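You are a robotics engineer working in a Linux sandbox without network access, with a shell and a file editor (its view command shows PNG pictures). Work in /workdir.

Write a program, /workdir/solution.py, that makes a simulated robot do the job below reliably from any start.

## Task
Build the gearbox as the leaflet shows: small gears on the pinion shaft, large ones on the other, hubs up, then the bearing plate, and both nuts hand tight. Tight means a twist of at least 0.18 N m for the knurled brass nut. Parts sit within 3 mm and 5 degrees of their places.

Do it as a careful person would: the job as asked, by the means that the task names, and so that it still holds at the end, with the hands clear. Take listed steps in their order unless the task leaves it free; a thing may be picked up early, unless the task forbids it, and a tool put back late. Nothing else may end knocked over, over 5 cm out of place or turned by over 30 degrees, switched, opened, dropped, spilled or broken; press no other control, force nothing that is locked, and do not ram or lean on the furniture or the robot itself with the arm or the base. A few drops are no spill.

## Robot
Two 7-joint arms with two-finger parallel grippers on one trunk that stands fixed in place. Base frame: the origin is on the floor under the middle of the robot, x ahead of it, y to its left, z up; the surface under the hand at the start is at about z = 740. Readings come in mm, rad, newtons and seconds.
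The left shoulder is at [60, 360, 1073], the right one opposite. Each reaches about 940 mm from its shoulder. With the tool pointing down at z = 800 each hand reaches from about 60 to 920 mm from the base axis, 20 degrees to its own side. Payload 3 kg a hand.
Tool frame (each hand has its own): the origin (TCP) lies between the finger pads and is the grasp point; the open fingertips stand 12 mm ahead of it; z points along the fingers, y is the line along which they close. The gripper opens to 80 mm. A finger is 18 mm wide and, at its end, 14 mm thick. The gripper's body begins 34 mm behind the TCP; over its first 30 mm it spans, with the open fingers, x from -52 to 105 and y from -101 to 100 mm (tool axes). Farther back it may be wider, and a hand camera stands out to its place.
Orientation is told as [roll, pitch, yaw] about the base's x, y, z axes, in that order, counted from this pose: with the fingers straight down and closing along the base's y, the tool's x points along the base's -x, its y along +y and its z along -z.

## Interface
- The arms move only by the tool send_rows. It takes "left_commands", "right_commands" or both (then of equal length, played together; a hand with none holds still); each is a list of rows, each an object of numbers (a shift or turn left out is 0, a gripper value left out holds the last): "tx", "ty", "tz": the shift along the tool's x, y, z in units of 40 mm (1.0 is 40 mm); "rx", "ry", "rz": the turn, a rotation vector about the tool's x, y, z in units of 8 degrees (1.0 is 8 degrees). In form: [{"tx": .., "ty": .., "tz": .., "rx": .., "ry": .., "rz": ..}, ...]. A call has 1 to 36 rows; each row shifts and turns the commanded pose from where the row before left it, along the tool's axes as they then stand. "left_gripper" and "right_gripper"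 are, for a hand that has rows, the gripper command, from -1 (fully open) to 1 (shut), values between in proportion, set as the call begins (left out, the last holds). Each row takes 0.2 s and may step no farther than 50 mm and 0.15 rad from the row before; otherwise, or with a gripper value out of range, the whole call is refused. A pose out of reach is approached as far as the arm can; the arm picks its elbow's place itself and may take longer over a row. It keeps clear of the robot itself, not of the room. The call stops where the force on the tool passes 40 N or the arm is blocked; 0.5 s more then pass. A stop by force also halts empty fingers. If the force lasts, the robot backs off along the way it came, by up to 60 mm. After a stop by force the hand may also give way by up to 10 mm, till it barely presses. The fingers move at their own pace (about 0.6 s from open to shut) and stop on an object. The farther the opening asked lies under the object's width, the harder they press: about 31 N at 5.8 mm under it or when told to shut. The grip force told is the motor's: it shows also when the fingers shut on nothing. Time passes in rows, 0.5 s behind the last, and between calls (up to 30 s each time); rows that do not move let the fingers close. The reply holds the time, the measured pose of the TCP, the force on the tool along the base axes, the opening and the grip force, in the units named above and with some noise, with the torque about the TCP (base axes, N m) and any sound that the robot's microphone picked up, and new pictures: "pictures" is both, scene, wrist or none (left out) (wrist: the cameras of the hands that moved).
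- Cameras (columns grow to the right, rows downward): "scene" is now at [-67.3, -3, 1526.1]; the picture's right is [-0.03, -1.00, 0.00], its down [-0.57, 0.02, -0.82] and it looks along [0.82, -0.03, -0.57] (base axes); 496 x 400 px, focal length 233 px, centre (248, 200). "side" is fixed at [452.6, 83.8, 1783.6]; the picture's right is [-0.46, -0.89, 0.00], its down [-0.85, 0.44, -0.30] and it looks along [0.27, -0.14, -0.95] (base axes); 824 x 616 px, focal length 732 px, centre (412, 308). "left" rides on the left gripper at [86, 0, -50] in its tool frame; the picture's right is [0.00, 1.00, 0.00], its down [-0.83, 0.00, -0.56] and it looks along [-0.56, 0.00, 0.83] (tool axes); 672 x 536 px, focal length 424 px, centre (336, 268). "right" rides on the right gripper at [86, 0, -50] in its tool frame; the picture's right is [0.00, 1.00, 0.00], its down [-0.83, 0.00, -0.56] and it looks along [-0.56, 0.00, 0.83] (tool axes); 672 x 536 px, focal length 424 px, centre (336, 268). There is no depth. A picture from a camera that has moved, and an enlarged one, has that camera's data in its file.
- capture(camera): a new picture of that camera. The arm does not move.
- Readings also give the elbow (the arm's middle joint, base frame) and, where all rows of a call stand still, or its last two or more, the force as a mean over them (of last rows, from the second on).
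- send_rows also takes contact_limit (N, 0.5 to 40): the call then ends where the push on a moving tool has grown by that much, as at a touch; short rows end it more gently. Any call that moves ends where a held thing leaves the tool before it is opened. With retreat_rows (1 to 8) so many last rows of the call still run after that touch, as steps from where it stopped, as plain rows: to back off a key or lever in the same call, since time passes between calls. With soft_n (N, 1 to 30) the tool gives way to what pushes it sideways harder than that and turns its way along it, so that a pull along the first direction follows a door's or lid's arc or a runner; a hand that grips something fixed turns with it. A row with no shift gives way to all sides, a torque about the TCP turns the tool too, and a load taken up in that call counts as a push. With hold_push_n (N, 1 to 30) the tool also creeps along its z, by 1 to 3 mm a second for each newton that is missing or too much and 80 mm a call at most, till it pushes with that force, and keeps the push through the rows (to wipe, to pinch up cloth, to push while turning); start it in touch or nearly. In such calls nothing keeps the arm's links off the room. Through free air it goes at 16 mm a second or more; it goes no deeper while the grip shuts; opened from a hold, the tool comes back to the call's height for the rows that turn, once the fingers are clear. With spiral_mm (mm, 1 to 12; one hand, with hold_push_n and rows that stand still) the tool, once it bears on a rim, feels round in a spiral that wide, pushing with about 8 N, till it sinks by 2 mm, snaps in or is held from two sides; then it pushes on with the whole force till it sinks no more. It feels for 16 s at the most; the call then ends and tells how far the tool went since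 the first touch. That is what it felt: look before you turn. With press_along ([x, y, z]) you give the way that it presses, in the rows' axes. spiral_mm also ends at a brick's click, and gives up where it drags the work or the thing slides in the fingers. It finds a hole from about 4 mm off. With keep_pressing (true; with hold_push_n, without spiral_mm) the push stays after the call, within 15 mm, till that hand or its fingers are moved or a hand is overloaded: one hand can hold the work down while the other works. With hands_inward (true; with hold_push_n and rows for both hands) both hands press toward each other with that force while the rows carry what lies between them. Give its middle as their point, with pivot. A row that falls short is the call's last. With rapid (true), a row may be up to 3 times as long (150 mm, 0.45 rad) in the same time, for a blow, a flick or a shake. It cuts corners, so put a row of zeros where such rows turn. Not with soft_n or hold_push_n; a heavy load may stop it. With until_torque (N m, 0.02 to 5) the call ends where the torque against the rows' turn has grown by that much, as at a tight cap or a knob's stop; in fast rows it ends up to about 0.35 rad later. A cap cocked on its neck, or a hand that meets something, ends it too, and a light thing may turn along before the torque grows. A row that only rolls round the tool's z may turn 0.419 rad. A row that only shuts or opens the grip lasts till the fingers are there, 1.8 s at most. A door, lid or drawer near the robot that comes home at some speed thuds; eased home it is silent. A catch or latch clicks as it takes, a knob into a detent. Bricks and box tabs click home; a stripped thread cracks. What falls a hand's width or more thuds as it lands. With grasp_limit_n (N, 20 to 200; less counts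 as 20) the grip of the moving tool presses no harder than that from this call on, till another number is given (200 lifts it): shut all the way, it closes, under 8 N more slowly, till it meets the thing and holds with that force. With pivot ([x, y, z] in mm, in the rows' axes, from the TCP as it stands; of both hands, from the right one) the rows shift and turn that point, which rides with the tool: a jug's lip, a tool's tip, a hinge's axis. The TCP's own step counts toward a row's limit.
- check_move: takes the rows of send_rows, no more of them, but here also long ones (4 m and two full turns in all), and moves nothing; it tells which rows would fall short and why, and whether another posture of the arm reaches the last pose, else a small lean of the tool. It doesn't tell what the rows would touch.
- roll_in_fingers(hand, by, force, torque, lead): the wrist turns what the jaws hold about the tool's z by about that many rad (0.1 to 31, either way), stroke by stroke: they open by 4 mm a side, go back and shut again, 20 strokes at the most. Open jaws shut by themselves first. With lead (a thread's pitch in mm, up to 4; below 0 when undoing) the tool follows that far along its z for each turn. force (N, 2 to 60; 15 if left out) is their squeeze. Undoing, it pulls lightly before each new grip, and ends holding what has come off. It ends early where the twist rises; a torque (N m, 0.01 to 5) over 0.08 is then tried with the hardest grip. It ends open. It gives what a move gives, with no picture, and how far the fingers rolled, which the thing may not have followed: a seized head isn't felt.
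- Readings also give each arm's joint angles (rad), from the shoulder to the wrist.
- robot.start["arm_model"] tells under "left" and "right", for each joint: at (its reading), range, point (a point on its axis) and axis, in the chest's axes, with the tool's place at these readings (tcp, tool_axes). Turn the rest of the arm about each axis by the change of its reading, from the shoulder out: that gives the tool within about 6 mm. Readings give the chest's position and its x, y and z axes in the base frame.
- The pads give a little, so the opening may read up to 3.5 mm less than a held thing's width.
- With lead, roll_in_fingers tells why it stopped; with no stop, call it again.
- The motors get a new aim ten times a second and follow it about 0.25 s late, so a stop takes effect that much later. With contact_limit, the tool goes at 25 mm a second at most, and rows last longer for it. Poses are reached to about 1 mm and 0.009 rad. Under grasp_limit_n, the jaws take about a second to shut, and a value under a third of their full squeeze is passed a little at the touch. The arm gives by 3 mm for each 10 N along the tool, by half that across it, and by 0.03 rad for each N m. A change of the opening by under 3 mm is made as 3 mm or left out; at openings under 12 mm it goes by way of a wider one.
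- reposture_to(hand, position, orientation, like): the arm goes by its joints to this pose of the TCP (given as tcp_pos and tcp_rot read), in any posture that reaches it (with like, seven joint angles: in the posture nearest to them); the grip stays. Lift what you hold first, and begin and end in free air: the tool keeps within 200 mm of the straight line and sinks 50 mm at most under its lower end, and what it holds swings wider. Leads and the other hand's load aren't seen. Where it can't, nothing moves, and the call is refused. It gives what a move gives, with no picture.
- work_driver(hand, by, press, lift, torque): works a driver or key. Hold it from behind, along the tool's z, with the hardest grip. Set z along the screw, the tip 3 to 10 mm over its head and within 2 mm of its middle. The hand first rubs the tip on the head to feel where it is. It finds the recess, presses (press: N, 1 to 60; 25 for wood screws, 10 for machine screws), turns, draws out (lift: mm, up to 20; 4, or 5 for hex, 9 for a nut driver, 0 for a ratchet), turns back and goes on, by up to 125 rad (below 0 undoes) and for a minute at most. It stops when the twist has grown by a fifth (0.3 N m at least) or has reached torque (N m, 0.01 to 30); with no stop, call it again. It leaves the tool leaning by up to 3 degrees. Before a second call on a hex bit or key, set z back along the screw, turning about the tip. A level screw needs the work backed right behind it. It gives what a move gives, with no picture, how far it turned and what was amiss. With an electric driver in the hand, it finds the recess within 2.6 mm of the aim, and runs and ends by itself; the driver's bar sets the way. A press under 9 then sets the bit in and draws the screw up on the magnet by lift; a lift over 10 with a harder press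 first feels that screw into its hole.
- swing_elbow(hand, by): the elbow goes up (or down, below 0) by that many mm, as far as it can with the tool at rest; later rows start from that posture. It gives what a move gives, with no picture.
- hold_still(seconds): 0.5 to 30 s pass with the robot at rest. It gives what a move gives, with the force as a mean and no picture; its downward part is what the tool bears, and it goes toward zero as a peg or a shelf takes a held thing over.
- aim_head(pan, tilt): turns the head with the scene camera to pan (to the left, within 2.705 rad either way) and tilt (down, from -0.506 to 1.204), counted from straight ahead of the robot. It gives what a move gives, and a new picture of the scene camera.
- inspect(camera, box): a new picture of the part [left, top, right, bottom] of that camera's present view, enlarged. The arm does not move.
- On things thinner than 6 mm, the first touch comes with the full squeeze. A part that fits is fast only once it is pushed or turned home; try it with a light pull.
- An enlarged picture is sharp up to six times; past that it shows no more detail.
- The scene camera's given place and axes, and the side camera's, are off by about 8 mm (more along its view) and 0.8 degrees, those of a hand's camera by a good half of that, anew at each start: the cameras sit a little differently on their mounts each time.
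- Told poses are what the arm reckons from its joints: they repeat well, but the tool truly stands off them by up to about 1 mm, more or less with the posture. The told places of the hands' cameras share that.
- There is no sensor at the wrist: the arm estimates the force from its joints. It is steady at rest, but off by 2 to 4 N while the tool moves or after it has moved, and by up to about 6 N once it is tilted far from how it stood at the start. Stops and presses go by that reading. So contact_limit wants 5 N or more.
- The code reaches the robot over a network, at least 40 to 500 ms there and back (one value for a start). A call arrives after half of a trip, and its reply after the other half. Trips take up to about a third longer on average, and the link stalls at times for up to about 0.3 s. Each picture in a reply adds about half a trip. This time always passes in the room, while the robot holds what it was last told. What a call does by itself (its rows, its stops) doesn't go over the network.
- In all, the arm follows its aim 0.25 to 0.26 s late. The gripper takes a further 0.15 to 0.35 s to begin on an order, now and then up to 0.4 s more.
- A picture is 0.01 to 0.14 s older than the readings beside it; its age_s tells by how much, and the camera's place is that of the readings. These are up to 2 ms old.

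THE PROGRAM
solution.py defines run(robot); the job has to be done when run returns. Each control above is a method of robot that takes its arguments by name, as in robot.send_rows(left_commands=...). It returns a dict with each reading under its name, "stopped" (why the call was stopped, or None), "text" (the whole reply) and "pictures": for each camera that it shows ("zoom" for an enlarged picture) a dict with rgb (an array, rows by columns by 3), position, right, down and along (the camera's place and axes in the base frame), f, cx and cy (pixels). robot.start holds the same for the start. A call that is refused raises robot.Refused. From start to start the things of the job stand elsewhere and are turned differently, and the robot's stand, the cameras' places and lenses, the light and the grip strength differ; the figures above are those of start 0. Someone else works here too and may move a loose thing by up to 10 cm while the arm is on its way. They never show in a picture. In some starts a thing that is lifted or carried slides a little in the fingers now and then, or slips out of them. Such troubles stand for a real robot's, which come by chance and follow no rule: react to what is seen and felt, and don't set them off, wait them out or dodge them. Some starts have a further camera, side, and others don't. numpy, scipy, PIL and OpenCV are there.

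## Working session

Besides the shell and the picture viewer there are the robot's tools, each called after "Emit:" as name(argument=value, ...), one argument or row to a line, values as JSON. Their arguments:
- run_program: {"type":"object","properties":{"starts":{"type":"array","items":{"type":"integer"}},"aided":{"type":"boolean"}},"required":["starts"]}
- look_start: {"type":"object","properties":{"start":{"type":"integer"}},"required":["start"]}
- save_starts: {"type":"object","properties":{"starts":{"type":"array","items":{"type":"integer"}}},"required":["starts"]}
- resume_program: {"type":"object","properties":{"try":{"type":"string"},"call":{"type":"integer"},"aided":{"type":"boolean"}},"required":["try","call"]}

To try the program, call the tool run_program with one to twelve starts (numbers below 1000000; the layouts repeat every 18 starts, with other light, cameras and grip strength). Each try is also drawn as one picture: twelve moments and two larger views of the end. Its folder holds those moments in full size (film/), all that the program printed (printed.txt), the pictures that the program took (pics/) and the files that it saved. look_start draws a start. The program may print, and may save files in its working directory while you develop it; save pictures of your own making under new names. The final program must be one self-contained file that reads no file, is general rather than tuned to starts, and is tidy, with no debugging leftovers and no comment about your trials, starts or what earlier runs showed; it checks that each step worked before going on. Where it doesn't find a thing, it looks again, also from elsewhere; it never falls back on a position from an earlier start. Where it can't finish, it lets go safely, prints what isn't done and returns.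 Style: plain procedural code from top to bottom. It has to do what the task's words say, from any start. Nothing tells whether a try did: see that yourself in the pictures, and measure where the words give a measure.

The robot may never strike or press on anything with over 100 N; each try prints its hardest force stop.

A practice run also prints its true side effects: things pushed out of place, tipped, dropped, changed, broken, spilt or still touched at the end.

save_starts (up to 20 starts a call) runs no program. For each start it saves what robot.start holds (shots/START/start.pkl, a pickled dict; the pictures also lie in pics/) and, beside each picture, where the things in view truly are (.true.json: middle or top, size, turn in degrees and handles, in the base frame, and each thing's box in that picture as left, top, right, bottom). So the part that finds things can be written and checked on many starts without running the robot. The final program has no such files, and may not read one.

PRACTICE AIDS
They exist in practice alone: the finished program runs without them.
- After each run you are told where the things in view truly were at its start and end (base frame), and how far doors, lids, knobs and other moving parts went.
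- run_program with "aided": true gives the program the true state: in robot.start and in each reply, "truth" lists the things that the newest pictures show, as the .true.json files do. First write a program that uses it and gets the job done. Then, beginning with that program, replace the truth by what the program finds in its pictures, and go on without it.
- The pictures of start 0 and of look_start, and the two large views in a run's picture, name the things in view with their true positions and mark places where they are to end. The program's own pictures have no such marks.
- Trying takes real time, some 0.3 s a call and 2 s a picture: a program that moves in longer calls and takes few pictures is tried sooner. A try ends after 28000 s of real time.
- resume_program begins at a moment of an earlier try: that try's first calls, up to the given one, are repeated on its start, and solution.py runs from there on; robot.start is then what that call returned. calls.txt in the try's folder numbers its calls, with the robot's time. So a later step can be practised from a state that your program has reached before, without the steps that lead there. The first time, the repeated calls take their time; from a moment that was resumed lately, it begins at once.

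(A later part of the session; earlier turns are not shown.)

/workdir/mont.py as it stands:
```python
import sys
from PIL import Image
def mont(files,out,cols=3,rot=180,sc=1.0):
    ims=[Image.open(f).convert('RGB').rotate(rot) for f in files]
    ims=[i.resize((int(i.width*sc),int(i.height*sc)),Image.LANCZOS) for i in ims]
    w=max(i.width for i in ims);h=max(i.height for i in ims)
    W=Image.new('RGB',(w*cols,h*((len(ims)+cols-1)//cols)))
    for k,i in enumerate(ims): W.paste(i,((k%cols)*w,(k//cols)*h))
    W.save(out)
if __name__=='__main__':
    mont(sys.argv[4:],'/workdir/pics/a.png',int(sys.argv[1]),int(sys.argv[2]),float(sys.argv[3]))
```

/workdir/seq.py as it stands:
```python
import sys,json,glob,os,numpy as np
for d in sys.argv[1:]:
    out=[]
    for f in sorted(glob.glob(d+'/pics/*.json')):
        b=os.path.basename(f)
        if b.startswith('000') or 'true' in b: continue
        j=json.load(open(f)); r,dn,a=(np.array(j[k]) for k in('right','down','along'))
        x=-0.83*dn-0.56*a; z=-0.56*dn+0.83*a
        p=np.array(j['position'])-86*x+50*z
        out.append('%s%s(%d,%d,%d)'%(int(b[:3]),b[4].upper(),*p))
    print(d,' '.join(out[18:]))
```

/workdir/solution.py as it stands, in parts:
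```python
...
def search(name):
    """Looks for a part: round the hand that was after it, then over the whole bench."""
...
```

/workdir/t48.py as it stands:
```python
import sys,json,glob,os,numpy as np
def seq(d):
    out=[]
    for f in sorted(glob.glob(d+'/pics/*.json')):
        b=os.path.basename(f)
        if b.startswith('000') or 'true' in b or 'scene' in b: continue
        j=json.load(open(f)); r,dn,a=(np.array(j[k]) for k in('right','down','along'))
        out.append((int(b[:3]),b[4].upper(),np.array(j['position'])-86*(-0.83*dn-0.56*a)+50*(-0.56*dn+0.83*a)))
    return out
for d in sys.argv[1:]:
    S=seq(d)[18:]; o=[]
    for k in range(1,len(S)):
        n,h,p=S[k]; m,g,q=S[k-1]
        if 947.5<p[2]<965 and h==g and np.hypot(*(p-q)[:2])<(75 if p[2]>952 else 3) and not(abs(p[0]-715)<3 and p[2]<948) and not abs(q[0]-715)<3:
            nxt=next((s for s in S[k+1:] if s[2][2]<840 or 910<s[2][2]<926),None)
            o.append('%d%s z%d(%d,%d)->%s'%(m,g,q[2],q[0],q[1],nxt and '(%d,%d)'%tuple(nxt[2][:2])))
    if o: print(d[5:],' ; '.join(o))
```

```bash
cd /workdir; A=runs/076_start163/pics; python mont.py 3 180 0.62 $A/167_right.png $(ls $A/*right.png | tail -1) runs/076_start159/pics/122_left.png runs/076_start159/pics/140_left.png runs/076_start166/pics/279_right.png runs/076_start166/pics/292_right.png runs/076_start162/pics/154_right.png runs/076_start164/pics/191_right.png; python seq.py runs/076_start159 | cut -c1-900
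```

```text
runs/076_start159 52R(885,-382,924) 54R(884,-383,894) 59R(884,-383,889) 62R(758,-93,924) 73R(875,-314,913) 76R(875,-314,884) 81R(876,-314,878) 83R(759,-45,913) 94R(620,-232,834) 97R(621,-233,786) 102R(621,-233,788) 104R(760,-94,930) 111R(714,-93,946) 115L(746,202,833) 117L(746,202,784) 122L(746,201,787) 124L(746,200,950) 127L(746,200,927) 129L(746,201,927) 131L(747,201,928) 134L(746,202,833) 136L(745,202,785) 140L(745,202,787) 143L(745,202,950) 145L(744,200,928) 147L(744,200,927) 150L(744,200,927) 152L(744,200,832) 155L(744,201,785) 159L(744,201,787) 161L(620,119,788) 168R(618,119,833) 171R(619,119,785) 175R(619,119,787) 177R(758,-94,931) 184R(714,-93,947) 186R(660,-362,833) 188R(660,-363,786) 193R(660,-362,788) 195R(759,-45,922) 202R(714,-46,946) 204R(753,-244,833) 206R(753,-244,785) 211R(752,-244,788) 213R(760,-93,931) 220R(714,-93,946) 223L(636,205,832) 225L(636,204,784) 230L(634,204,
```

View /workdir/pics/a.png

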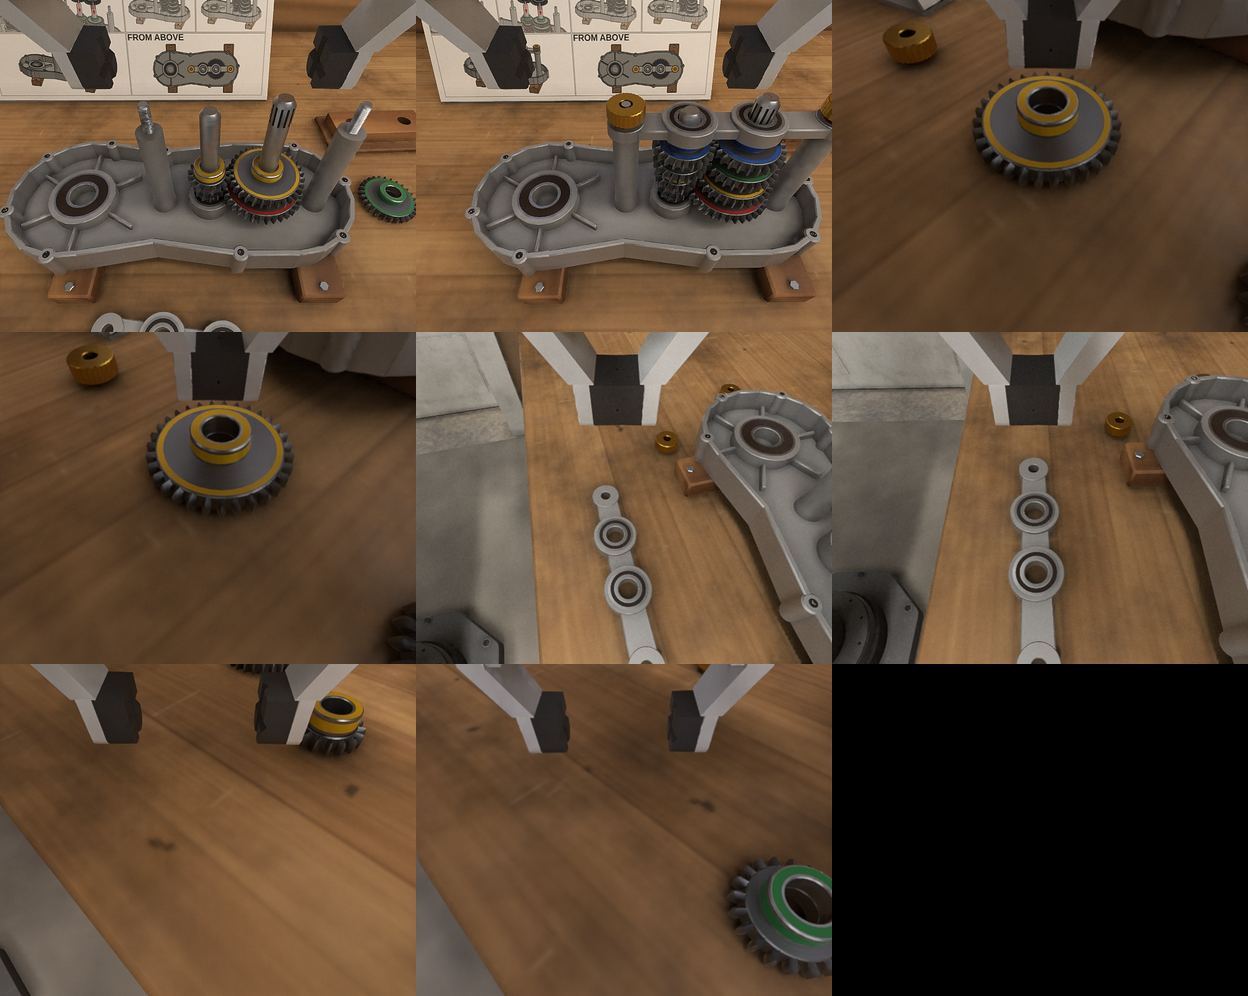

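```bash
cd /workdir; python - <<'EOF'
import ast,re
s=open('solution.py').read(); t=ast.parse(s)
top=[n.name for n in t.body if isinstance(n,ast.FunctionDef)]+[x.id for n in t.body if isinstance(n,ast.Assign) for x in ast.walk(n.targets[0]) if isinstance(x,ast.Name)]
print('unused top',[n for n in top if len(re.findall(r'\b'+n+r'\b',s))<2])
for f in ast.walk(t):
    if isinstance(f,ast.FunctionDef):
        st={n.id for n in ast.walk(f) if isinstance(n,ast.Name) and isinstance(n.ctx,ast.Store)}|{a.arg for a in f.args.args}
        ld={n.id for n in ast.walk(f) if isinstance(n,ast.Name) and isinstance(n.ctx,ast.Load)}
        u=st-ld-{'_'}
        if u: print(f.name,u)
print([l for l in s.split('\n') if re.search(r'open\(|pickle|truth|\btrial|\bstart \d|\bruns?\b.*#|TODO',l)])
print('\n'.join(l.strip() for l in s.split('\n') if '#' in l and '-----' not in l))
EOF
sed -n '/^def spot_leaflet/,/^# -------.*moving/p' solution.py; cmp solution.py cand_076.py
```

```text
unused top ['run']
[]
CAMERA = (86.0, 0.0, -50.0)  # a hand's camera, in tool axes
BENCH = (530.0, 940.0, -560.0, 480.0)  # x and y limits of where parts are looked for
# Places along the housing, and the heights of its features above the table.
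IN_BLOCK, BLOCK_PITCH = TABLE + 8.0, 70.0  # the height of the shafts' feet in their block, and their spacing
# grip: the width where a part is held. tips: how high over its underside the fingertips then are.
# blur: by how much its edges may stray in a picture.
# The parts in the leaflet's order. seat: place along the housing and height of the underside.
# collars: (radius, bottom, top). band: (feature, radius, bottom) of a shaft's splines or painted band.
state = {}  # what is known of the robot and the bench
hole = [] if part.get('on_seat') else [('light', 'rise', 0.15, 0.0, 4.1, 13.4)]  # a stud would fill it
if height < 10 and part['kind'] in ('gear', 'upturned nut'):  # the hub or collar hides some of the ring
# Stances (position, yaw, pitch) from which the bench is looked over.
plate=(1.0, 1.0, 2.0, 0.05, 0.05, 0.03))  # likely shifts and turns of a part in the fingers
if lying:  # only if it lies level: near its top, with the fingers pointing towards its foot
steep = tool[1][:, 2] @ pose[1][:, 2] < -0.8  # or else the part could not be set down level
meeting = {hand: (middle, turned((-SIDE[hand] * np.pi / 2, 0, 0))) for hand in SIDE}  # the tools face each other
examine_hub(name, found + 18 * UP)  # it is where it could not be taken, so it may not lie flat
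upright = plan['grasp'][0][2, 2] < -0.98  # a leaning hand would swing down onto the bench
if kind in ('lying shaft', 'aslant'):  # it may have rolled or tipped
TIGHT = 0.18  # N m
lowest = max(lowest, shaft_top(SPLINED) - 31 - at(0)[0][2])  # the palm stays over the shafts' tops
return raised((seat_of(name)[0], tool_axes(housing_yaw())), max(over, 0) + 19)  # the tips clear the plate
twist_nut(tool(), 2.5 * TIGHT)  # on to where the pads slip, or the nut has had enough
elif part['kind'] != 'shaft':  # it has slipped out over its seat, and may hang there aslant
reply=robot.start,  # the newest readings
aim={},  # each hand's commanded pose
held={},  # what a hand holds: the part's name and its pose in the tool
poses={},  # where each part was last seen or put
shapes=dict(PARTS),  # each part's shape as it now lies
stood={},  # where each shaft was found standing
leaflet=[],  # points round the leaflet
touches=[],  # points where the fingers met something unforeseen
mount={hand: np.zeros(6) for hand in SIDE},  # by how much each hand's camera is off its told pose
gains={hand: np.ones(3) for hand in SIDE})  # each camera's white balance
def spot_leaflet(views):
    """Points round the white leaflet's footprint: what is pale in every view that sees it."""
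    grid = level_grid(TABLE, (BENCH[0], BENCH[1] + 160, BENCH[2], BENCH[3]), 4.0)
    seen, pale = 0, 0
    for view in views:
        light, grey = (from_above(view, feature, grid) for feature in ('light', 'grey'))
        white = (grey > 0.6) & (light > np.nanmedian(light[grey < 0.2]) + 0.1)
        pale = pale + ndimage.binary_closing(white, np.ones((7, 7))) * np.isfinite(light)
        seen = seen + np.isfinite(light)
    local = placed(inverted(state['housing']), grid)
    behind = local[..., 1] < np.where(abs(local[..., 0] - 74) < 200, -110, -70)
    sheet = ndimage.binary_opening((pale == seen) & (seen > 0) & behind, np.ones((5, 5)))
    if sheet.sum() < 200:
        return np.zeros((0, 2))
    corners = cv2.convexHull(grid[sheet][:, :2].astype(np.float32))[:, 0]
    return np.vstack([np.linspace(a, b, int(gap(a, b) / 12) + 1, endpoint=False)
                      for a, b in zip(corners, np.roll(corners, 1, axis=0))])


# ---------------------------------------------------------------- finding a part that has fallen over

def rims_of(part):
    """For each cylinder that goes to make up a gear, nut or shaft, points on its two rims."""
    if part['kind'] == 'gear':
        cylinders = [(part['radius'] - 1, 0, 9), (12, 0, 18)]
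    elif part['kind'] == 'nut':
        cylinders = [(12.5, 4, 14), (9, 0, 14)]
    else:
        cylinders = [(7.5, 0, part['height']), *part['collars']]
    return np.array([np.vstack([circle(20) * radius + z * UP for z in ends]) for radius, *ends in cylinders])


def silhouette(view, bodies):
    """Where convex bodies, each given by points on it, lie in the view's picture."""
    mask = np.zeros(view['rgb'].shape[:2], np.uint8)
    for outline in project(view, bodies):
        cv2.fillConvexPoly(mask, cv2.convexHull((outline * 8).astype(np.int32)), 1, shift=3)
    return mask


def mark_strange(view):
    """Adds a map that is above zero where the view shows something unknown, and below zero on bare wood."""
    ring, bodies = circle(16), []
    for x, y, cos, sin, length, width, rounding, top in obstacles(touched=False):
        frame = flat_pose(x, y, TABLE, np.arctan2(sin, cos))
        edge = placed(frame, ring * rounding + np.sign(ring) * (length, width, 0))
        bodies.append(np.vstack([edge, edge + (top - TABLE) * UP]))
    unknown = 1 - silhouette(view, np.array(bodies))
    unlike_wood = np.nan_to_num(view['maps']['not_wood'] - 0.7).clip(-0.3) / 0.3
    view['maps']['strange'] = (unlike_wood * unknown).astype(np.float32)


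def spot_strangers(view):
    """The middles of the unknown things that a view shows on the bench, the nearest first."""
    mark_strange(view)
    grid, eye = level_grid(TABLE + 10, BENCH, 2.0), camera_of(view)[0]
    strange = (from_above(view, 'strange', grid) > 0) & (unit(eye - grid)[..., 2] > 0.5)
    blobs, count = ndimage.label(ndimage.binary_opening(strange, np.ones((5, 5))))
    spots = [grid[blobs == blob].mean(axis=0) for blob in range(1, count + 1) if 50 < (blobs == blob).sum() < 3000]
    return sorted(spots, key=lambda spot: gap(spot, view['tool'][0]))


def spot_hub(views, name, box):
    """The point, at any height, where all the views together show the gear's painted hub most plainly."""
    paint, rings = PARTS[name]['paint'], []
    twins = [other for other in state['poses'] if other != name and PARTS[other].get('paint') == paint]
    for z in np.arange(TABLE + 18, TABLE + 80, 4.5):
        grid = level_grid(z, box, 1.5)
        contrast = sum(hub_contrast(view, paint, grid, 1.5).clip(0) for view in views)
        for twin in twins:
            contrast[np.linalg.norm(grid[..., :2] - state['poses'][twin][0][:2], axis=-1) < PARTS[twin]['radius']] = 0
        rings.append((contrast.max(), grid.reshape(-1, 3)[contrast.argmax()]))
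    return max(rings, key=lambda ring: ring[0])[1]


def grooves(views, part, pose):
    """How much the brightness varies round a shaft's top, where splines tell it from the foot."""
    ring = placed(pose, circle(48) * 7.5 + (part['height'] - 11) * UP)
    return np.mean([np.nan_to_num(abs(np.diff(sample(view, 'light', ring), 2))) for view in views])


def fit_silhouette(views, part, spot):
    """The pose in which the part best covers the unknown thing at the spot in the views, or None."""
    rims = rims_of(part)
    for view in views:
        mark_strange(view)

    def pose_of(along, across, height, slant, yaw):
        axes = turned(UP * yaw) @ turned((0, slant, 0))
        return placed(flat_pose(*spot[:2], TABLE, yaw), (along, across, height)) - axes[:, 2] * part['height'] / 2, axes

    def misfit(values):
        bodies = placed(pose_of(*values), rims)
        covered = sum(view['maps']['strange'][silhouette(view, bodies) > 0].sum() for view in views)
        return 300 * max(TABLE - 1 - bodies[..., 2].min(), 0) - covered

    along, slants = (50, (0.9, 2.2)) if part['kind'] == 'shaft' else (25, (0, np.pi))
    bounds = [(-along, along), (-20, 20), (6, 45), slants, (-4, 4)]
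    rough = optimize.differential_evolution(misfit, bounds, popsize=14, maxiter=50, seed=0, polish=False).x
    steps = np.vstack([np.zeros(5), np.diag((3, 3, 3, 0.1, 0.1))])
    either_end_first = rough, rough * (-1, -1, 1, -1, 1) + (0, 0, 0, np.pi, np.pi)
    fits = [optimize.minimize(misfit, start, method='Nelder-Mead',
                              options=dict(initial_simplex=start + steps, maxfev=300)) for start in either_end_first]
    best = min(fits, key=lambda found: found.fun * (1 + grooves(views, part, pose_of(*found.x))))
    pose, inside, around = pose_of(*best.x), [], []
    for view in views:
        mask = silhouette(view, placed(pose, rims))
        inside += list(view['maps']['strange'][mask > 0])
        around += list(view['maps']['strange'][cv2.dilate(mask, np.ones((15, 15), np.uint8)) > mask])
    shown, bare = np.count_nonzero(inside), np.count_nonzero(around)
    suits = shown > 0.3 * len(inside) and sum(inside) > 0.35 * shown and sum(around) < -0.8 * bare
    return pose if suits and (part['kind'] != 'shaft' or abs(pose[1][2, 2]) < 0.65) else None


def fallen(part, pose):
    """The shape and pose to reckon with for a part that lies on its side or aslant.

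    That pose is of a frame under the place to grip, with y across the part; inner is the part's pose in it.
    """
    shaft, bore = part['kind'] == 'shaft', pose[1][:, 2]
    middle = placed(pose, dict(shaft=75.0, gear=4.5, nut=9.0)[part['kind']] * UP)
    lean = 0.0 if shaft else np.clip((np.arccos(bore[2]) + np.pi / 2) % np.pi - np.pi / 2, -0.5, 0.5)
    axes = turned(UP * np.arctan2(bore[1], bore[0])) @ turned((0, lean, 0))
    reach = min(8 + 25 * shaft * abs(bore[2]), middle[2] - TABLE - 2)
    heights = (placed(pose, rims_of(part)) - middle) @ axes[:, 2]
    depth = max(-heights.min(), reach)
    frame = middle - depth * axes[:, 2], axes
    shape = dict(part, inner=combined(inverted(frame), pose), tips=depth - reach)
    if shaft:
        return dict(shape, kind='lying shaft', height=depth + 7.5), frame
    return dict(shape, kind='aslant', height=depth + heights.max() + 3, grip=2 * part['radius'] - 1), frame

# ---------------------------------------------------------------- moving the arms
```

Emit:
run_program(
  starts=[170,171,172,173,174,175,176,177,178,179,180,181],
)

```text
start 170: the program ran to its end; ended at 1041 s after 322 calls; force stops 0; side effects: none; picture: runs/077_start170/film.png
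truly, at the start (base frame, mm): pinion shaft middle [841.0, -244.0, 804.0], turned -95.0 degrees; splined shaft middle [835.0, -314.0, 809.0], turned -95.0 degrees; large red marked gear middle [622.0, -242.0, 749.0], turned -53.0 degrees; large yellow marked gear middle [706.0, 182.0, 749.0], turned -89.0 degrees; small yellow marked gear middle [623.0, -345.0, 749.0], turned 112.0 degrees; large green marked gear middle [735.0, -238.0, 749.0], turned -161.0 degrees; small green marked gear middle [602.0, 210.0, 749.0], turned 136.0 degrees; large blue marked gear middle [725.0, -377.0, 749.0], turned -157.0 degrees; small blue marked gear middle [716.0, 302.0, 749.0], turned 157.0 degrees; bearing plate middle [573.0, -37.0, 746.0], turned -81.0 degrees; knurled brass nut middle [688.0, 13.0, 747.0], turned 21.0 degrees; knurled brass nut middle [778.0, 220.0, 747.0], turned -13.0 degrees
truly, at the end (base frame, mm): pinion shaft middle [760.0, -46.0, 827.0], turned -104.0 degrees; splined shaft middle [760.0, -94.0, 832.0], turned -100.0 degrees; large red marked gear middle [760.0, -94.0, 800.0], turned -2.0 degrees; large yellow marked gear middle [760.0, -94.0, 818.0], turned -37.0 degrees; small yellow marked gear middle [760.0, -46.0, 818.0], turned 155.0 degrees; large green marked gear middle [760.0, -94.0, 836.0], turned -112.0 degrees; small green marked gear middle [760.0, -46.0, 836.0], turned -173.0 degrees; large blue marked gear middle [760.0, -94.0, 854.0], turned -111.0 degrees; small blue marked gear middle [760.0, -46.0, 854.0], turned -156.0 degrees; bearing plate middle [760.0, -75.0, 870.0], turned -90.0 degrees; knurled brass nut middle [760.0, -2.0, 881.0], turned 64.0 degrees; knurled brass nut middle [760.0, -148.0, 881.0], turned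 16.0 degrees

start 171: the program ran to its end; ended at 895 s after 308 calls; force stops 0; side effects: none; picture: runs/077_start171/film.png
truly, at the start (base frame, mm): pinion shaft middle [842.0, -288.0, 804.0], turned -88.0 degrees; splined shaft middle [845.0, -358.0, 809.0], turned -88.0 degrees; large red marked gear middle [609.0, -250.0, 749.0], turned -81.0 degrees; large yellow marked gear middle [690.0, 167.0, 749.0], turned -79.0 degrees; small yellow marked gear middle [635.0, -360.0, 749.0], turned 101.0 degrees; large green marked gear middle [737.0, -238.0, 749.0], turned -157.0 degrees; small green marked gear middle [573.0, 165.0, 749.0], turned 125.0 degrees; large blue marked gear middle [746.0, -359.0, 749.0], turned -163.0 degrees; small blue marked gear middle [641.0, 259.0, 749.0], turned 159.0 degrees; bearing plate middle [591.0, -54.0, 746.0], turned -78.0 degrees; knurled brass nut middle [596.0, 73.0, 747.0], turned -28.0 degrees; knurled brass nut middle [831.0, 201.0, 747.0], turned -6.0 degrees
truly, at the end (base frame, mm): pinion shaft middle [760.0, -46.0, 827.0], turned -86.0 degrees; splined shaft middle [760.0, -94.0, 832.0], turned -88.0 degrees; large red marked gear middle [760.0, -94.0, 800.0], turned -41.0 degrees; large yellow marked gear middle [760.0, -94.0, 818.0], turned -35.0 degrees; small yellow marked gear middle [760.0, -46.0, 818.0], turned 149.0 degrees; large green marked gear middle [760.0, -94.0, 836.0], turned -111.0 degrees; small green marked gear middle [760.0, -46.0, 836.0], turned 164.0 degrees; large blue marked gear middle [760.0, -94.0, 854.0], turned -111.0 degrees; small blue marked gear middle [760.0, -46.0, 854.0], turned -157.0 degrees; bearing plate middle [760.0, -75.0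, 870.0], turned -90.0 degrees; knurled brass nut middle [760.0, -148.0, 881.0], turned 0.0 degrees; knurled brass nut middle [760.0, -2.0, 881.0], turned 52.0 degrees; shaft block middle [844.0, -323.0, 752.0], turned -88.0 degrees

start 172: the program ran to its end; ended at 919 s after 345 calls; force stops 0; side effects: none; picture: runs/077_start172/film.png
truly, at the start (base frame, mm): pinion shaft middle [836.0, -325.0, 804.0], turned -89.0 degrees; splined shaft middle [838.0, -395.0, 809.0], turned -89.0 degrees; large red marked gear middle [608.0, -238.0, 749.0], turned -37.0 degrees; large yellow marked gear middle [728.0, 193.0, 749.0], turned -105.0 degrees; small yellow marked gear middle [579.0, -403.0, 749.0], turned 89.0 degrees; large green marked gear middle [773.0, -217.0, 749.0], turned -156.0 degrees; small green marked gear middle [627.0, 219.0, 749.0], turned 133.0 degrees; large blue marked gear middle [705.0, -372.0, 749.0], turned -160.0 degrees; small blue marked gear middle [652.0, 300.0, 749.0], turned 164.0 degrees; bearing plate middle [649.0, -64.0, 746.0], turned -93.0 degrees; knurled brass nut middle [554.0, -9.0, 747.0], turned 10.0 degrees; knurled brass nut middle [870.0, 242.0, 747.0], turned 36.0 degrees
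truly, at the end (base frame, mm): pinion shaft middle [760.0, -46.0, 827.0], turned -91.0 degrees; splined shaft middle [760.0, -94.0, 832.0], turned -94.0 degrees; large red marked gear middle [760.0, -94.0, 800.0], turned 4.0 degrees; large yellow marked gear middle [760.0, -94.0, 818.0], turned -43.0 degrees; small yellow marked gear middle [760.0, -46.0, 818.0], turned 144.0 degrees; large green marked gear middle [760.0, -94.0, 836.0], turned -158.0 degrees; large blue marked gear middle [760.0, -94.0, 854.0], turned -110.0 degrees; small blue marked gear middle [760.0, -46.0, 854.0], turned -158.0 degrees; bearing plate middle [760.0, -75.0, 870.0], turned -90.0 degrees; knurled brass nut middle [760.0, -148.0, 881.0], turned 32.0 degrees; knurled brass nut middle [760.0, -2.0, 881.0], turned 90.0 degrees; shaft block middle [837.0, -360.0, 752.0], turned -89.0 degrees

start 173: the program ran to its end; ended at 1059 s after 332 calls; force stops 0; side effects: none; picture: runs/077_start173/film.png
truly, at the start (base frame, mm): pinion shaft middle [849.0, -276.0, 804.0], turned -90.0 degrees; splined shaft middle [849.0, -346.0, 809.0], turned -90.0 degrees; large red marked gear middle [617.0, -253.0, 749.0], turned -100.0 degrees; large yellow marked gear middle [722.0, 174.0, 749.0], turned -132.0 degrees; small yellow marked gear middle [621.0, -345.0, 749.0], turned 95.0 degrees; large green marked gear middle [737.0, -249.0, 749.0], turned -152.0 degrees; small green marked gear middle [598.0, 200.0, 749.0], turned 152.0 degrees; large blue marked gear middle [741.0, -362.0, 749.0], turned -165.0 degrees; small blue marked gear middle [662.0, 291.0, 749.0], turned -177.0 degrees; bearing plate middle [627.0, -106.0, 746.0], turned -115.0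 degrees; knurled brass nut middle [621.0, 137.0, 747.0], turned 21.0 degrees; knurled brass nut middle [866.0, 121.0, 747.0], turned 30.0 degrees; shaft block middle [849.0, -311.0, 752.0], turned -90.0 degrees
truly, at the end (base frame, mm): pinion shaft middle [760.0, -46.0, 827.0], turned -92.0 degrees; splined shaft middle [760.0, -94.0, 832.0], turned -91.0 degrees; large red marked gear middle [760.0, -94.0, 800.0], turned -58.0 degrees; large yellow marked gear middle [760.0, -94.0, 818.0], turned -89.0 degrees; small yellow marked gear middle [760.0, -46.0, 818.0], turned 139.0 degrees; large green marked gear middle [760.0, -94.0, 836.0], turned -111.0 degrees; small green marked gear middle [760.0, -46.0, 836.0], turned -159.0 degrees; large blue marked gear middle [760.0, -94.0, 854.0], turned -115.0 degrees; small blue marked gear middle [760.0, -46.0, 854.0], turned -134.0 degrees; bearing plate middle [760.0, -75.0, 870.0], turned -90.0 degrees; knurled brass nut middle [760.0, -148.0, 881.0], turned 63.0 degrees; knurled brass nut middle [760.0, -2.0, 881.0], turned 86.0 degrees

start 174: the program ran to its end; ended at 1291 s after 473 calls; force stops 0; side effects: none; picture: runs/077_start174/film.png
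truly, at the start (base frame, mm): pinion shaft middle [844.0, -243.0, 804.0], turned -95.0 degrees; splined shaft middle [837.0, -313.0, 809.0], turned -95.0 degrees; large red marked gear middle [607.0, -278.0, 749.0], turned -68.0 degrees; large yellow marked gear middle [733.0, 302.0, 749.0], turned -121.0 degrees; small yellow marked gear middle [678.0, -425.0, 749.0], turned 99.0 degrees; large green marked gear middle [711.0, -206.0, 749.0], turned -151.0 degrees; small green marked gear middle [645.0, 173.0, 749.0], turned 149.0 degrees; large blue marked gear middle [745.0, -333.0, 749.0], turned 165.0 degrees; small blue marked gear middle [723.0, 188.0, 749.0], turned 177.0 degrees; bearing plate middle [626.0, -37.0, 746.0], turned -103.0 degrees; knurled brass nut middle [552.0, 4.0, 747.0], turned 7.0 degrees; knurled brass nut middle [806.0, 196.0, 747.0], turned 10.0 degrees
truly, at the end (base frame, mm): pinion shaft middle [760.0, -46.0, 827.0], turned -97.0 degrees; splined shaft middle [760.0, -94.0, 832.0], turned -98.0 degrees; large red marked gear middle [760.0, -94.0, 800.0], turned 67.0 degrees; large yellow marked gear middle [760.0, -94.0, 818.0], turned -67.0 degrees; small yellow marked gear middle [760.0, -46.0, 818.0], turned 142.0 degrees; large green marked gear middle [760.0, -94.0, 836.0], turned -112.0 degrees; small green marked gear middle [760.0, -46.0, 836.0], turned -138.0 degrees; large blue marked gear middle [760.0, -94.0, 854.0], turned -135.0 degrees; small blue marked gear middle [760.0, -46.0, 854.0], turned -112.0 degrees; bearing plate middle [760.0, -75.0, 870.0], turned -90.0 degrees; knurled brass nut middle [760.0, -148.0, 881.0], turned 29.0 degrees; knurled brass nut middle [760.0, -2.0, 881.0], turned -30.0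 degrees

start 175: the program ran to its end; ended at 1039 s after 359 calls; force stops 0; side effects: none; picture: runs/077_start175/film.png
truly, at the start (base frame, mm): pinion shaft middle [853.0, -258.0, 804.0], turned -105.0 degrees; splined shaft middle [835.0, -326.0, 809.0], turned -105.0 degrees; large red marked gear middle [608.0, -251.0, 749.0], turned -76.0 degrees; large yellow marked gear middle [722.0, 210.0, 749.0], turned -132.0 degrees; small yellow marked gear middle [616.0, -358.0, 749.0], turned 68.0 degrees; large green marked gear middle [717.0, -218.0, 749.0], turned -154.0 degrees; small green marked gear middle [579.0, 201.0, 749.0], turned 121.0 degrees; large blue marked gear middle [703.0, -391.0, 749.0], turned -173.0 degrees; small blue marked gear middle [735.0, 332.0, 749.0], turned 128.0 degrees; bearing plate middle [630.0, -76.0, 746.0], turned -81.0 degrees; knurled brass nut middle [606.0, 131.0, 747.0], turned 20.0 degrees; knurled brass nut middle [829.0, 134.0, 747.0], turned 15.0 degrees
truly, at the end (base frame, mm): pinion shaft middle [760.0, -46.0, 827.0], turned -111.0 degrees; splined shaft middle [760.0, -94.0, 832.0], turned -106.0 degrees; large red marked gear middle [760.0, -94.0, 800.0], turned -31.0 degrees; large yellow marked gear middle [760.0, -94.0, 818.0], turned -87.0 degrees; small yellow marked gear middle [760.0, -46.0, 818.0], turned 116.0 degrees; large green marked gear middle [760.0, -94.0, 836.0], turned -113.0 degrees; small green marked gear middle [760.0, -46.0, 836.0], turned 168.0 degrees; large blue marked gear middle [760.0, -94.0, 854.0], turned -128.0 degrees; small blue marked gear middle [760.0, -46.0, 854.0], turned 158.0 degrees; bearing plate middle [761.0, -75.0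, 870.0], turned -90.0 degrees; knurled brass nut middle [760.0, -148.0, 881.0], turned 53.0 degrees; knurled brass nut middle [760.0, -2.0, 881.0], turned 67.0 degrees

start 176: the program ran to its end; ended at 1045 s after 370 calls; force stops 0; side effects: none; picture: runs/077_start176/film.png
truly, at the start (base frame, mm): pinion shaft middle [859.0, -258.0, 804.0], turned -110.0 degrees; splined shaft middle [836.0, -324.0, 809.0], turned -110.0 degrees; large red marked gear middle [607.0, -285.0, 749.0], turned -60.0 degrees; large yellow marked gear middle [718.0, 251.0, 749.0], turned -129.0 degrees; small yellow marked gear middle [587.0, -387.0, 749.0], turned 87.0 degrees; large green marked gear middle [729.0, -203.0, 749.0], turned -159.0 degrees; small green marked gear middle [613.0, 157.0, 749.0], turned 147.0 degrees; large blue marked gear middle [715.0, -390.0, 749.0], turned -145.0 degrees; small blue marked gear middle [605.0, 265.0, 749.0], turned 164.0 degrees; bearing plate middle [616.0, -59.0, 746.0], turned -56.0 degrees; knurled brass nut middle [631.0, 78.0, 747.0], turned 25.0 degrees; knurled brass nut middle [699.0, 144.0, 747.0], turned -35.0 degrees
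truly, at the end (base frame, mm): pinion shaft middle [760.0, -46.0, 827.0], turned -109.0 degrees; splined shaft middle [760.0, -94.0, 832.0], turned -100.0 degrees; large red marked gear middle [760.0, -94.0, 800.0], turned -21.0 degrees; large yellow marked gear middle [760.0, -94.0, 818.0], turned -81.0 degrees; small yellow marked gear middle [760.0, -46.0, 818.0], turned 125.0 degrees; large green marked gear middle [760.0, -94.0, 836.0], turned -168.0 degrees; small green marked gear middle [760.0, -46.0, 836.0], turned -150.0 degrees; large blue marked gear middle [760.0, -94.0, 854.0], turned -108.0 degrees; small blue marked gear middle [760.0, -46.0, 854.0], turned -158.0 degrees; bearing plate middle [760.0, -75.0, 870.0], turned -90.0 degrees; knurled brass nut middle [760.0, -148.0, 881.0], turned 78.0 degrees; knurled brass nut middle [760.0, -2.0, 881.0], turned 15.0 degrees

start 177: the program ran to its end; ended at 992 s after 345 calls; force stops 0; side effects: none; picture: runs/077_start177/film.png
truly, at the start (base frame, mm): pinion shaft middle [877.0, -315.0, 804.0], turned -84.0 degrees; splined shaft middle [885.0, -384.0, 809.0], turned -84.0 degrees; large red marked gear middle [622.0, -233.0, 749.0], turned -51.0 degrees; large yellow marked gear middle [746.0, 201.0, 749.0], turned -83.0 degrees; small yellow marked gear middle [660.0, -364.0, 749.0], turned 65.0 degrees; large green marked gear middle [754.0, -245.0, 749.0], turned -170.0 degrees; small green marked gear middle [635.0, 204.0, 749.0], turned 150.0 degrees; large blue marked gear middle [753.0, -378.0, 749.0], turned -138.0 degrees; small blue marked gear middle [682.0, 319.0, 749.0], turned -173.0 degrees; bearing plate middle [629.0, -70.0, 746.0], turned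 -114.0 degrees; knurled brass nut middle [559.0, 71.0, 747.0], turned 4.0 degrees; knurled brass nut middle [839.0, 212.0, 747.0], turned 1.0 degrees; shaft block middle [881.0, -349.0, 752.0], turned -84.0 degrees
truly, at the end (base frame, mm): pinion shaft middle [760.0, -46.0, 827.0], turned -83.0 degrees; splined shaft middle [760.0, -94.0, 832.0], turned -82.0 degrees; large red marked gear middle [760.0, -94.0, 800.0], turned -11.0 degrees; large yellow marked gear middle [760.0, -94.0, 818.0], turned -34.0 degrees; small yellow marked gear middle [760.0, -46.0, 818.0], turned 102.0 degrees; large green marked gear middle [760.0, -94.0, 836.0], turned -128.0 degrees; small green marked gear middle [760.0, -46.0, 836.0], turned -152.0 degrees; large blue marked gear middle [760.0, -94.0, 854.0], turned -91.0 degrees; small blue marked gear middle [760.0, -46.0, 854.0], turned -129.0 degrees; bearing plate middle [760.0, -74.0, 870.0], turned -90.0 degrees; knurled brass nut middle [760.0, -148.0, 881.0], turned 21.0 degrees; knurled brass nut middle [760.0, -2.0, 881.0], turned 49.0 degrees

start 178: the program ran to its end; ended at 1021 s after 330 calls; force stops 0; side effects: none; picture: runs/077_start178/film.png
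truly, at the start (base frame, mm): pinion shaft middle [884.0, -173.0, 804.0], turned -87.0 degrees; splined shaft middle [888.0, -242.0, 809.0], turned -87.0 degrees; large red marked gear middle [595.0, -260.0, 749.0], turned -74.0 degrees; large yellow marked gear middle [719.0, 183.0, 749.0], turned -77.0 degrees; small yellow marked gear middle [639.0, -381.0, 749.0], turned 122.0 degrees; large green marked gear middle [727.0, -205.0, 749.0], turned -169.0 degrees; small green marked gear middle [634.0, 207.0, 749.0], turned 140.0 degrees; large blue marked gear middle [728.0, -340.0, 749.0], turned -153.0 degrees; small blue marked gear middle [721.0, 337.0, 749.0], turned 130.0 degrees; bearing plate middle [636.0, -53.0, 746.0], turned -121.0 degrees; knurled brass nut middle [615.0, 83.0, 747.0], turned -5.0 degrees; knurled brass nut middle [780.0, 267.0, 747.0], turned 0.0 degrees
truly, at the end (base frame, mm): pinion shaft middle [760.0, -46.0, 827.0], turned -100.0 degrees; splined shaft middle [760.0, -94.0, 832.0], turned -89.0 degrees; large red marked gear middle [760.0, -95.0, 800.0], turned -25.0 degrees; large yellow marked gear middle [760.0, -95.0, 818.0], turned -31.0 degrees; small yellow marked gear middle [760.0, -46.0, 818.0], turned 165.0 degrees; large green marked gear middle [760.0, -94.0, 836.0], turned -172.0 degrees; small green marked gear middle [760.0, -46.0, 836.0], turned 176.0 degrees; large blue marked gear middle [760.0, -94.0, 854.0], turned -112.0 degrees; small blue marked gear middle [760.0, -46.0, 854.0], turned 174.0 degrees; bearing plate middle [760.0, -75.0, 870.0], turned -89.0 degrees; knurled brass nut middle [760.0, -148.0, 881.0], turned 24.0 degrees; knurled brass nut middle [760.0, -2.0, 881.0], turned 53.0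 degrees

start 179: the program ran to its end; ended at 947 s after 342 calls; force stops 0; side effects: none; picture: runs/077_start179/film.png
truly, at the start (base frame, mm): pinion shaft middle [848.0, -305.0, 804.0], turned -68.0 degrees; splined shaft middle [874.0, -370.0, 809.0], turned -68.0 degrees; large red marked gear middle [606.0, -283.0, 749.0], turned -66.0 degrees; large yellow marked gear middle [708.0, 169.0, 749.0], turned -109.0 degrees; small yellow marked gear middle [587.0, -373.0, 749.0], turned 90.0 degrees; large green marked gear middle [720.0, -243.0, 749.0], turned -142.0 degrees; small green marked gear middle [609.0, 223.0, 749.0], turned 137.0 degrees; large blue marked gear middle [739.0, -341.0, 749.0], turned -160.0 degrees; small blue marked gear middle [724.0, 274.0, 749.0], turned 171.0 degrees; bearing plate middle [616.0, -66.0, 746.0], turned -82.0 degrees; knurled brass nut middle [661.0, 81.0, 747.0], turned -18.0 degrees; knurled brass nut middle [844.0, 211.0, 747.0], turned -33.0 degrees
truly, at the end (base frame, mm): pinion shaft middle [760.0, -46.0, 827.0], turned -67.0 degrees; splined shaft middle [760.0, -94.0, 832.0], turned -68.0 degrees; large red marked gear middle [760.0, -94.0, 800.0], turned -26.0 degrees; large yellow marked gear middle [760.0, -94.0, 818.0], turned -52.0 degrees; small yellow marked gear middle [760.0, -46.0, 818.0], turned 138.0 degrees; large green marked gear middle [760.0, -94.0, 836.0], turned -95.0 degrees; small green marked gear middle [760.0, -46.0, 836.0], turned 178.0 degrees; large blue marked gear middle [760.0, -94.0, 854.0], turned -117.0 degrees; small blue marked gear middle [760.0, -46.0, 854.0], turned -130.0 degrees; bearing plate middle [760.0, -75.0, 870.0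], turned -90.0 degrees; knurled brass nut middle [760.0, -2.0, 881.0], turned -120.0 degrees; knurled brass nut middle [760.0, -148.0, 881.0], turned 13.0 degrees

start 180: the program ran to its end; ended at 1006 s after 328 calls; force stops 0; side effects: none; picture: runs/077_start180/film.png
truly, at the start (base frame, mm): pinion shaft middle [855.0, -272.0, 804.0], turned -106.0 degrees; splined shaft middle [836.0, -339.0, 809.0], turned -106.0 degrees; large red marked gear middle [610.0, -265.0, 749.0], turned -63.0 degrees; large yellow marked gear middle [729.0, 220.0, 749.0], turned -114.0 degrees; small yellow marked gear middle [588.0, -374.0, 749.0], turned 106.0 degrees; large green marked gear middle [729.0, -214.0, 749.0], turned -147.0 degrees; small green marked gear middle [599.0, 206.0, 749.0], turned 134.0 degrees; large blue marked gear middle [717.0, -313.0, 749.0], turned -157.0 degrees; small blue marked gear middle [602.0, 299.0, 749.0], turned 171.0 degrees; bearing plate middle [629.0, -44.0, 746.0], turned -85.0 degrees; knurled brass nut middle [606.0, 116.0, 747.0], turned -13.0 degrees; knurled brass nut middle [895.0, 175.0, 747.0], turned -5.0 degrees
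truly, at the end (base frame, mm): pinion shaft middle [760.0, -46.0, 827.0], turned -107.0 degrees; splined shaft middle [760.0, -94.0, 832.0], turned -106.0 degrees; large red marked gear middle [760.0, -94.0, 800.0], turned -10.0 degrees; large yellow marked gear middle [760.0, -94.0, 818.0], turned -70.0 degrees; large green marked gear middle [760.0, -94.0, 836.0], turned -86.0 degrees; small green marked gear middle [760.0, -46.0, 836.0], turned -174.0 degrees; large blue marked gear middle [760.0, -94.0, 854.0], turned -116.0 degrees; small blue marked gear middle [760.0, -46.0, 854.0], turned -147.0 degrees; bearing plate middle [760.0, -75.0, 870.0], turned -90.0 degrees; knurled brass nut middle [760.0, -148.0, 881.0], turned 13.0 degrees; knurled brass nut middle [760.0, -2.0, 881.0], turned 45.0 degrees

start 181: the program ran to its end; ended at 983 s after 330 calls; force stops 0; side effects: none; picture: runs/077_start181/film.png
truly, at the start (base frame, mm): pinion shaft middle [887.0, -235.0, 804.0], turned -87.0 degrees; splined shaft middle [890.0, -305.0, 809.0], turned -87.0 degrees; large red marked gear middle [609.0, -213.0, 749.0], turned -58.0 degrees; large yellow marked gear middle [698.0, 169.0, 749.0], turned -106.0 degrees; small yellow marked gear middle [629.0, -318.0, 749.0], turned 63.0 degrees; large green marked gear middle [780.0, -245.0, 749.0], turned -171.0 degrees; small green marked gear middle [581.0, 186.0, 749.0], turned 140.0 degrees; large blue marked gear middle [786.0, -346.0, 749.0], turned -142.0 degrees; small blue marked gear middle [714.0, 327.0, 749.0], turned 152.0 degrees; bearing plate middle [644.0, -37.0, 746.0], turned -98.0 degrees; knurled brass nut middle [580.0, -33.0, 747.0], turned 10.0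 degrees; knurled brass nut middle [773.0, 150.0, 747.0], turned 13.0 degrees
truly, at the end (base frame, mm): pinion shaft middle [760.0, -46.0, 827.0], turned -90.0 degrees; splined shaft middle [760.0, -94.0, 832.0], turned -84.0 degrees; large red marked gear middle [760.0, -94.0, 800.0], turned -18.0 degrees; large yellow marked gear middle [760.0, -94.0, 818.0], turned -54.0 degrees; small yellow marked gear middle [760.0, -46.0, 818.0], turned 120.0 degrees; large green marked gear middle [760.0, -94.0, 836.0], turned -142.0 degrees; small green marked gear middle [760.0, -46.0, 836.0], turned -170.0 degrees; large blue marked gear middle [760.0, -94.0, 854.0], turned -97.0 degrees; small blue marked gear middle [760.0, -46.0, 854.0], turned -157.0 degrees; bearing plate middle [760.0, -75.0, 870.0], turned -90.0 degrees; knurled brass nut middle [760.0, -148.0, 881.0], turned 25.0 degrees; knurled brass nut middle [760.0, -2.0, 881.0], turned 51.0 degrees
```

```bash
cd /workdir; cat runs/077_*/printed.txt | wc -c; python t48.py runs/077_start1*; for s in 172 180; do python seq.py runs/077_start$s | tr ' ' '\n' | grep -E "R\(71[3-6],-4[4-7],94" | tr '\n' ' '; echo; done; python seq.py runs/077_start174; python seq.py runs/077_start176 | cut -c1-2400
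```

```text
0
077_start174 105R z932(721,-141)->(553,-279) ; 107R z951(722,-140)->(553,-279) ; 276R z931(755,-166)->(754,-207) ; 414L z776(805,194)->(878,205) ; 441R z889(640,128)->(665,8) ; 458L z783(623,7)->(618,0)
077_start175 207R z785(703,-391)->(681,-475) ; 300R z923(631,-30)->(597,-15)
077_start176 62R z978(836,-324)->(835,-323) ; 157R z787(570,-139)->(570,-137) ; 334R z935(691,-27)->(577,129)
077_start177 118L z785(745,201)->(690,145)
077_start178 190L z785(633,205)->(566,155)
077_start179 154R z785(586,-373)->(631,-455)
167R(714,-47,946) 219R(714,-46,946) 276R(715,-46,945) 
168R(714,-46,946) 207R(713,-46,946) 259R(715,-46,945) 
runs/077_start174 53R(837,-313,923) 55R(837,-313,894) 60R(837,-313,888) 63R(761,-94,923) 74R(842,-244,913) 76R(842,-243,884) 82R(842,-243,879) 84R(758,-46,915) 95R(607,-279,834) 98R(607,-279,786) 102R(607,-278,788) 105R(721,-141,932) 107R(722,-140,951) 109R(721,-140,950) 112R(601,-289,1041) 114R(553,-279,829) 116R(554,-279,781) 121R(552,-280,783) 123R(610,-199,876) 127R(609,-10,875) 138L(570,120,789) 145R(570,119,833) 148R(569,120,786) 152R(568,121,788) 154R(759,-95,931) 161R(715,-95,946) 165L(733,302,832) 167L(732,301,784) 171L(732,301,787) 174L(569,131,789) 181R(569,129,833) 183R(569,129,785) 187R(570,129,788) 190R(760,-94,931) 196R(715,-94,946) 198R(678,-425,833) 201R(678,-425,785) 205R(677,-425,788) 207R(758,-45,920) 214R(714,-47,946) 216R(710,-206,834) 218R(710,-208,785) 223R(710,-207,788) 225R(759,-95,931) 232R(716,-94,946) 235L(646,175,832) 237L(645,173,784) 241L(645,172,787) 243L(620,151,788) 250R(620,149,834) 252R(621,148,786) 257R(620,148,788) 259R(760,-47,921) 265R(714,-46,946) 267R(746,-333,833) 270R(745,-333,785) 274R(745,-334,787) 276R(755,-166,931) 278R(754,-166,951) 280R(754,-207,836) 282R(754,-207,788) 287R(754,-207,791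) 289R(709,-231,792) 294R(710,-231,833) 296R(709,-231,785) 301R(709,-230,788) 303R(759,-95,931) 309R(715,-94,945) 312L(722,190,832) 315L(722,190,784) 319L(721,189,787) 321L(639,131,787) 327R(639,130,834) 329R(640,129,786) 334R(641,129,789) 336R(760,-46,922) 342R(715,-46,945) 344R(625,-32,827) 346R(625,-33,778) 351R(626,-33,781) 353R(584,-36,782) 358R(585,-37,825) 360R(585,-36,777) 364R(584,-36,779) 366R(759,-69,923) 373R(715,-94,945) 375R(550,3,826) 377R(551,2,778) 381R(551,3,780) 383R(760,-149,920) 408R(715,-148,946) 411L(805,194,825) 414L(805,194,776) 417L(776,200,955) 419L(878,205,827) 424L(877,206,781) 426L(638,130,782) 432R(641,129,825) 434R(640,128,777) 439R(640,127,780) 441R(640,128,889) 443R(617,109,955) 446L(665,8,921) 448L(665,8,921) 450L(665,8,921) 456L(658,9,783) 458L(623,7,783) 464L(624,6,950) 467R(618,0,826) 470R(619,0,826) 472R(619,0,778) 476R(618,0,781) 478R(610,-200,876) 481R(610,-8,874) 491L(590,180,781) 497R(589,180,827) 499R(590,179,779) 503R(590,179,782) 505R(760,-1,923) 527R(715,-2,946)
runs/077_start176 52R(836,-323,924) 55R(836,-323,893) 60R(835,-324,888) 62R(836,-324,978) 64R(776,-327,960) 67R(790,-387,949) 70R(789,-237,949) 72R(835,-323,924) 75R(835,-323,894) 80R(835,-323,889) 82R(760,-93,924) 94R(859,-258,913) 96R(858,-257,883) 101R(859,-258,878) 104R(758,-45,912) 114R(605,-284,833) 117R(607,-285,785) 121R(606,-285,788) 124R(759,-94,931) 131R(714,-93,946) 134L(717,251,832) 137L(716,251,784) 141L(716,250,786) 144L(569,-140,788) 151R(569,-140,833) 153R(570,-139,785) 157R(570,-139,787) 160R(570,-139,951) 162R(570,-137,929) 164R(570,-136,929) 166R(570,-136,929) 169R(570,-137,833) 171R(570,-136,785) 176R(570,-136,788) 178R(760,-92,931) 185R(714,-93,946) 187R(586,-386,834) 189R(586,-385,786) 193R(586,-386,788) 196R(760,-45,921) 203R(715,-46,946) 205R(729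,-203,833) 207R(728,-203,785) 211R(728,-204,788) 214R(759,-94,931) 220R(714,-94,945) 222R(613,157,833) 225R(613,156,785) 229R(613,157,788) 231R(759,-44,921) 238R(715,-45,945) 240R(714,-389,833) 242R(714,-389,785) 247R(714,-389,787) 249R(760,-93,929) 255R(714,-93,945) 259L(604,263,832) 261L(604,263,784) 265L(603,264,786) 267L(570,200,787) 274R(572,201,831) 276R(573,201,784) 280R(572,200,787) 282R(760,-45,921) 289R(714,-45,945) 292L(612,-55,826) 294L(611,-55,777) 299L(612,-56,781) 301L(595,-39,782) 308R(597,-39,826) 311R(597,-38,778) 315R(597,-38,780) 317R(758,-69,924) 323R(714,-93,945) 326R(630,77,825) 328R(630,77,777) 332R(631,77,780) 334R(691,-27,935) 336R(691,-27,950) 338R(577,129,826) 340R(577,128,778) 345R(578,129,780) 347R(759,-146,921) 370R(713,-147,945) 373L(698,142,826) 375L(697,143,779) 379L(697,142,781) 381L(639,130,781) 388R(639,130,826) 390R(641,130,778) 394R(641,130,781) 396R(759,-1,922) 421R(715,-1,946)
```

```bash
cd /workdir; R=runs/077_start; python mont.py 4 180 0.5 ${R}172/pics/219_right.png ${R}180/pics/168_right.png ${R}174/pics/105_right.png ${R}174/pics/114_right.png ${R}174/pics/161_right.png ${R}174/pics/276_right.png ${R}174/pics/446_left.png ${R}174/pics/472_right.png ${R}174/pics/527_right.png ${R}175/pics/300_right.png ${R}176/pics/062_right.png ${R}176/pics/157_right.png ${R}176/pics/334_right.png ${R}175/pics/207_right.png ${R}177/pics/118_left.png ${R}178/pics/190_left.png
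```

```text
(no output)
```

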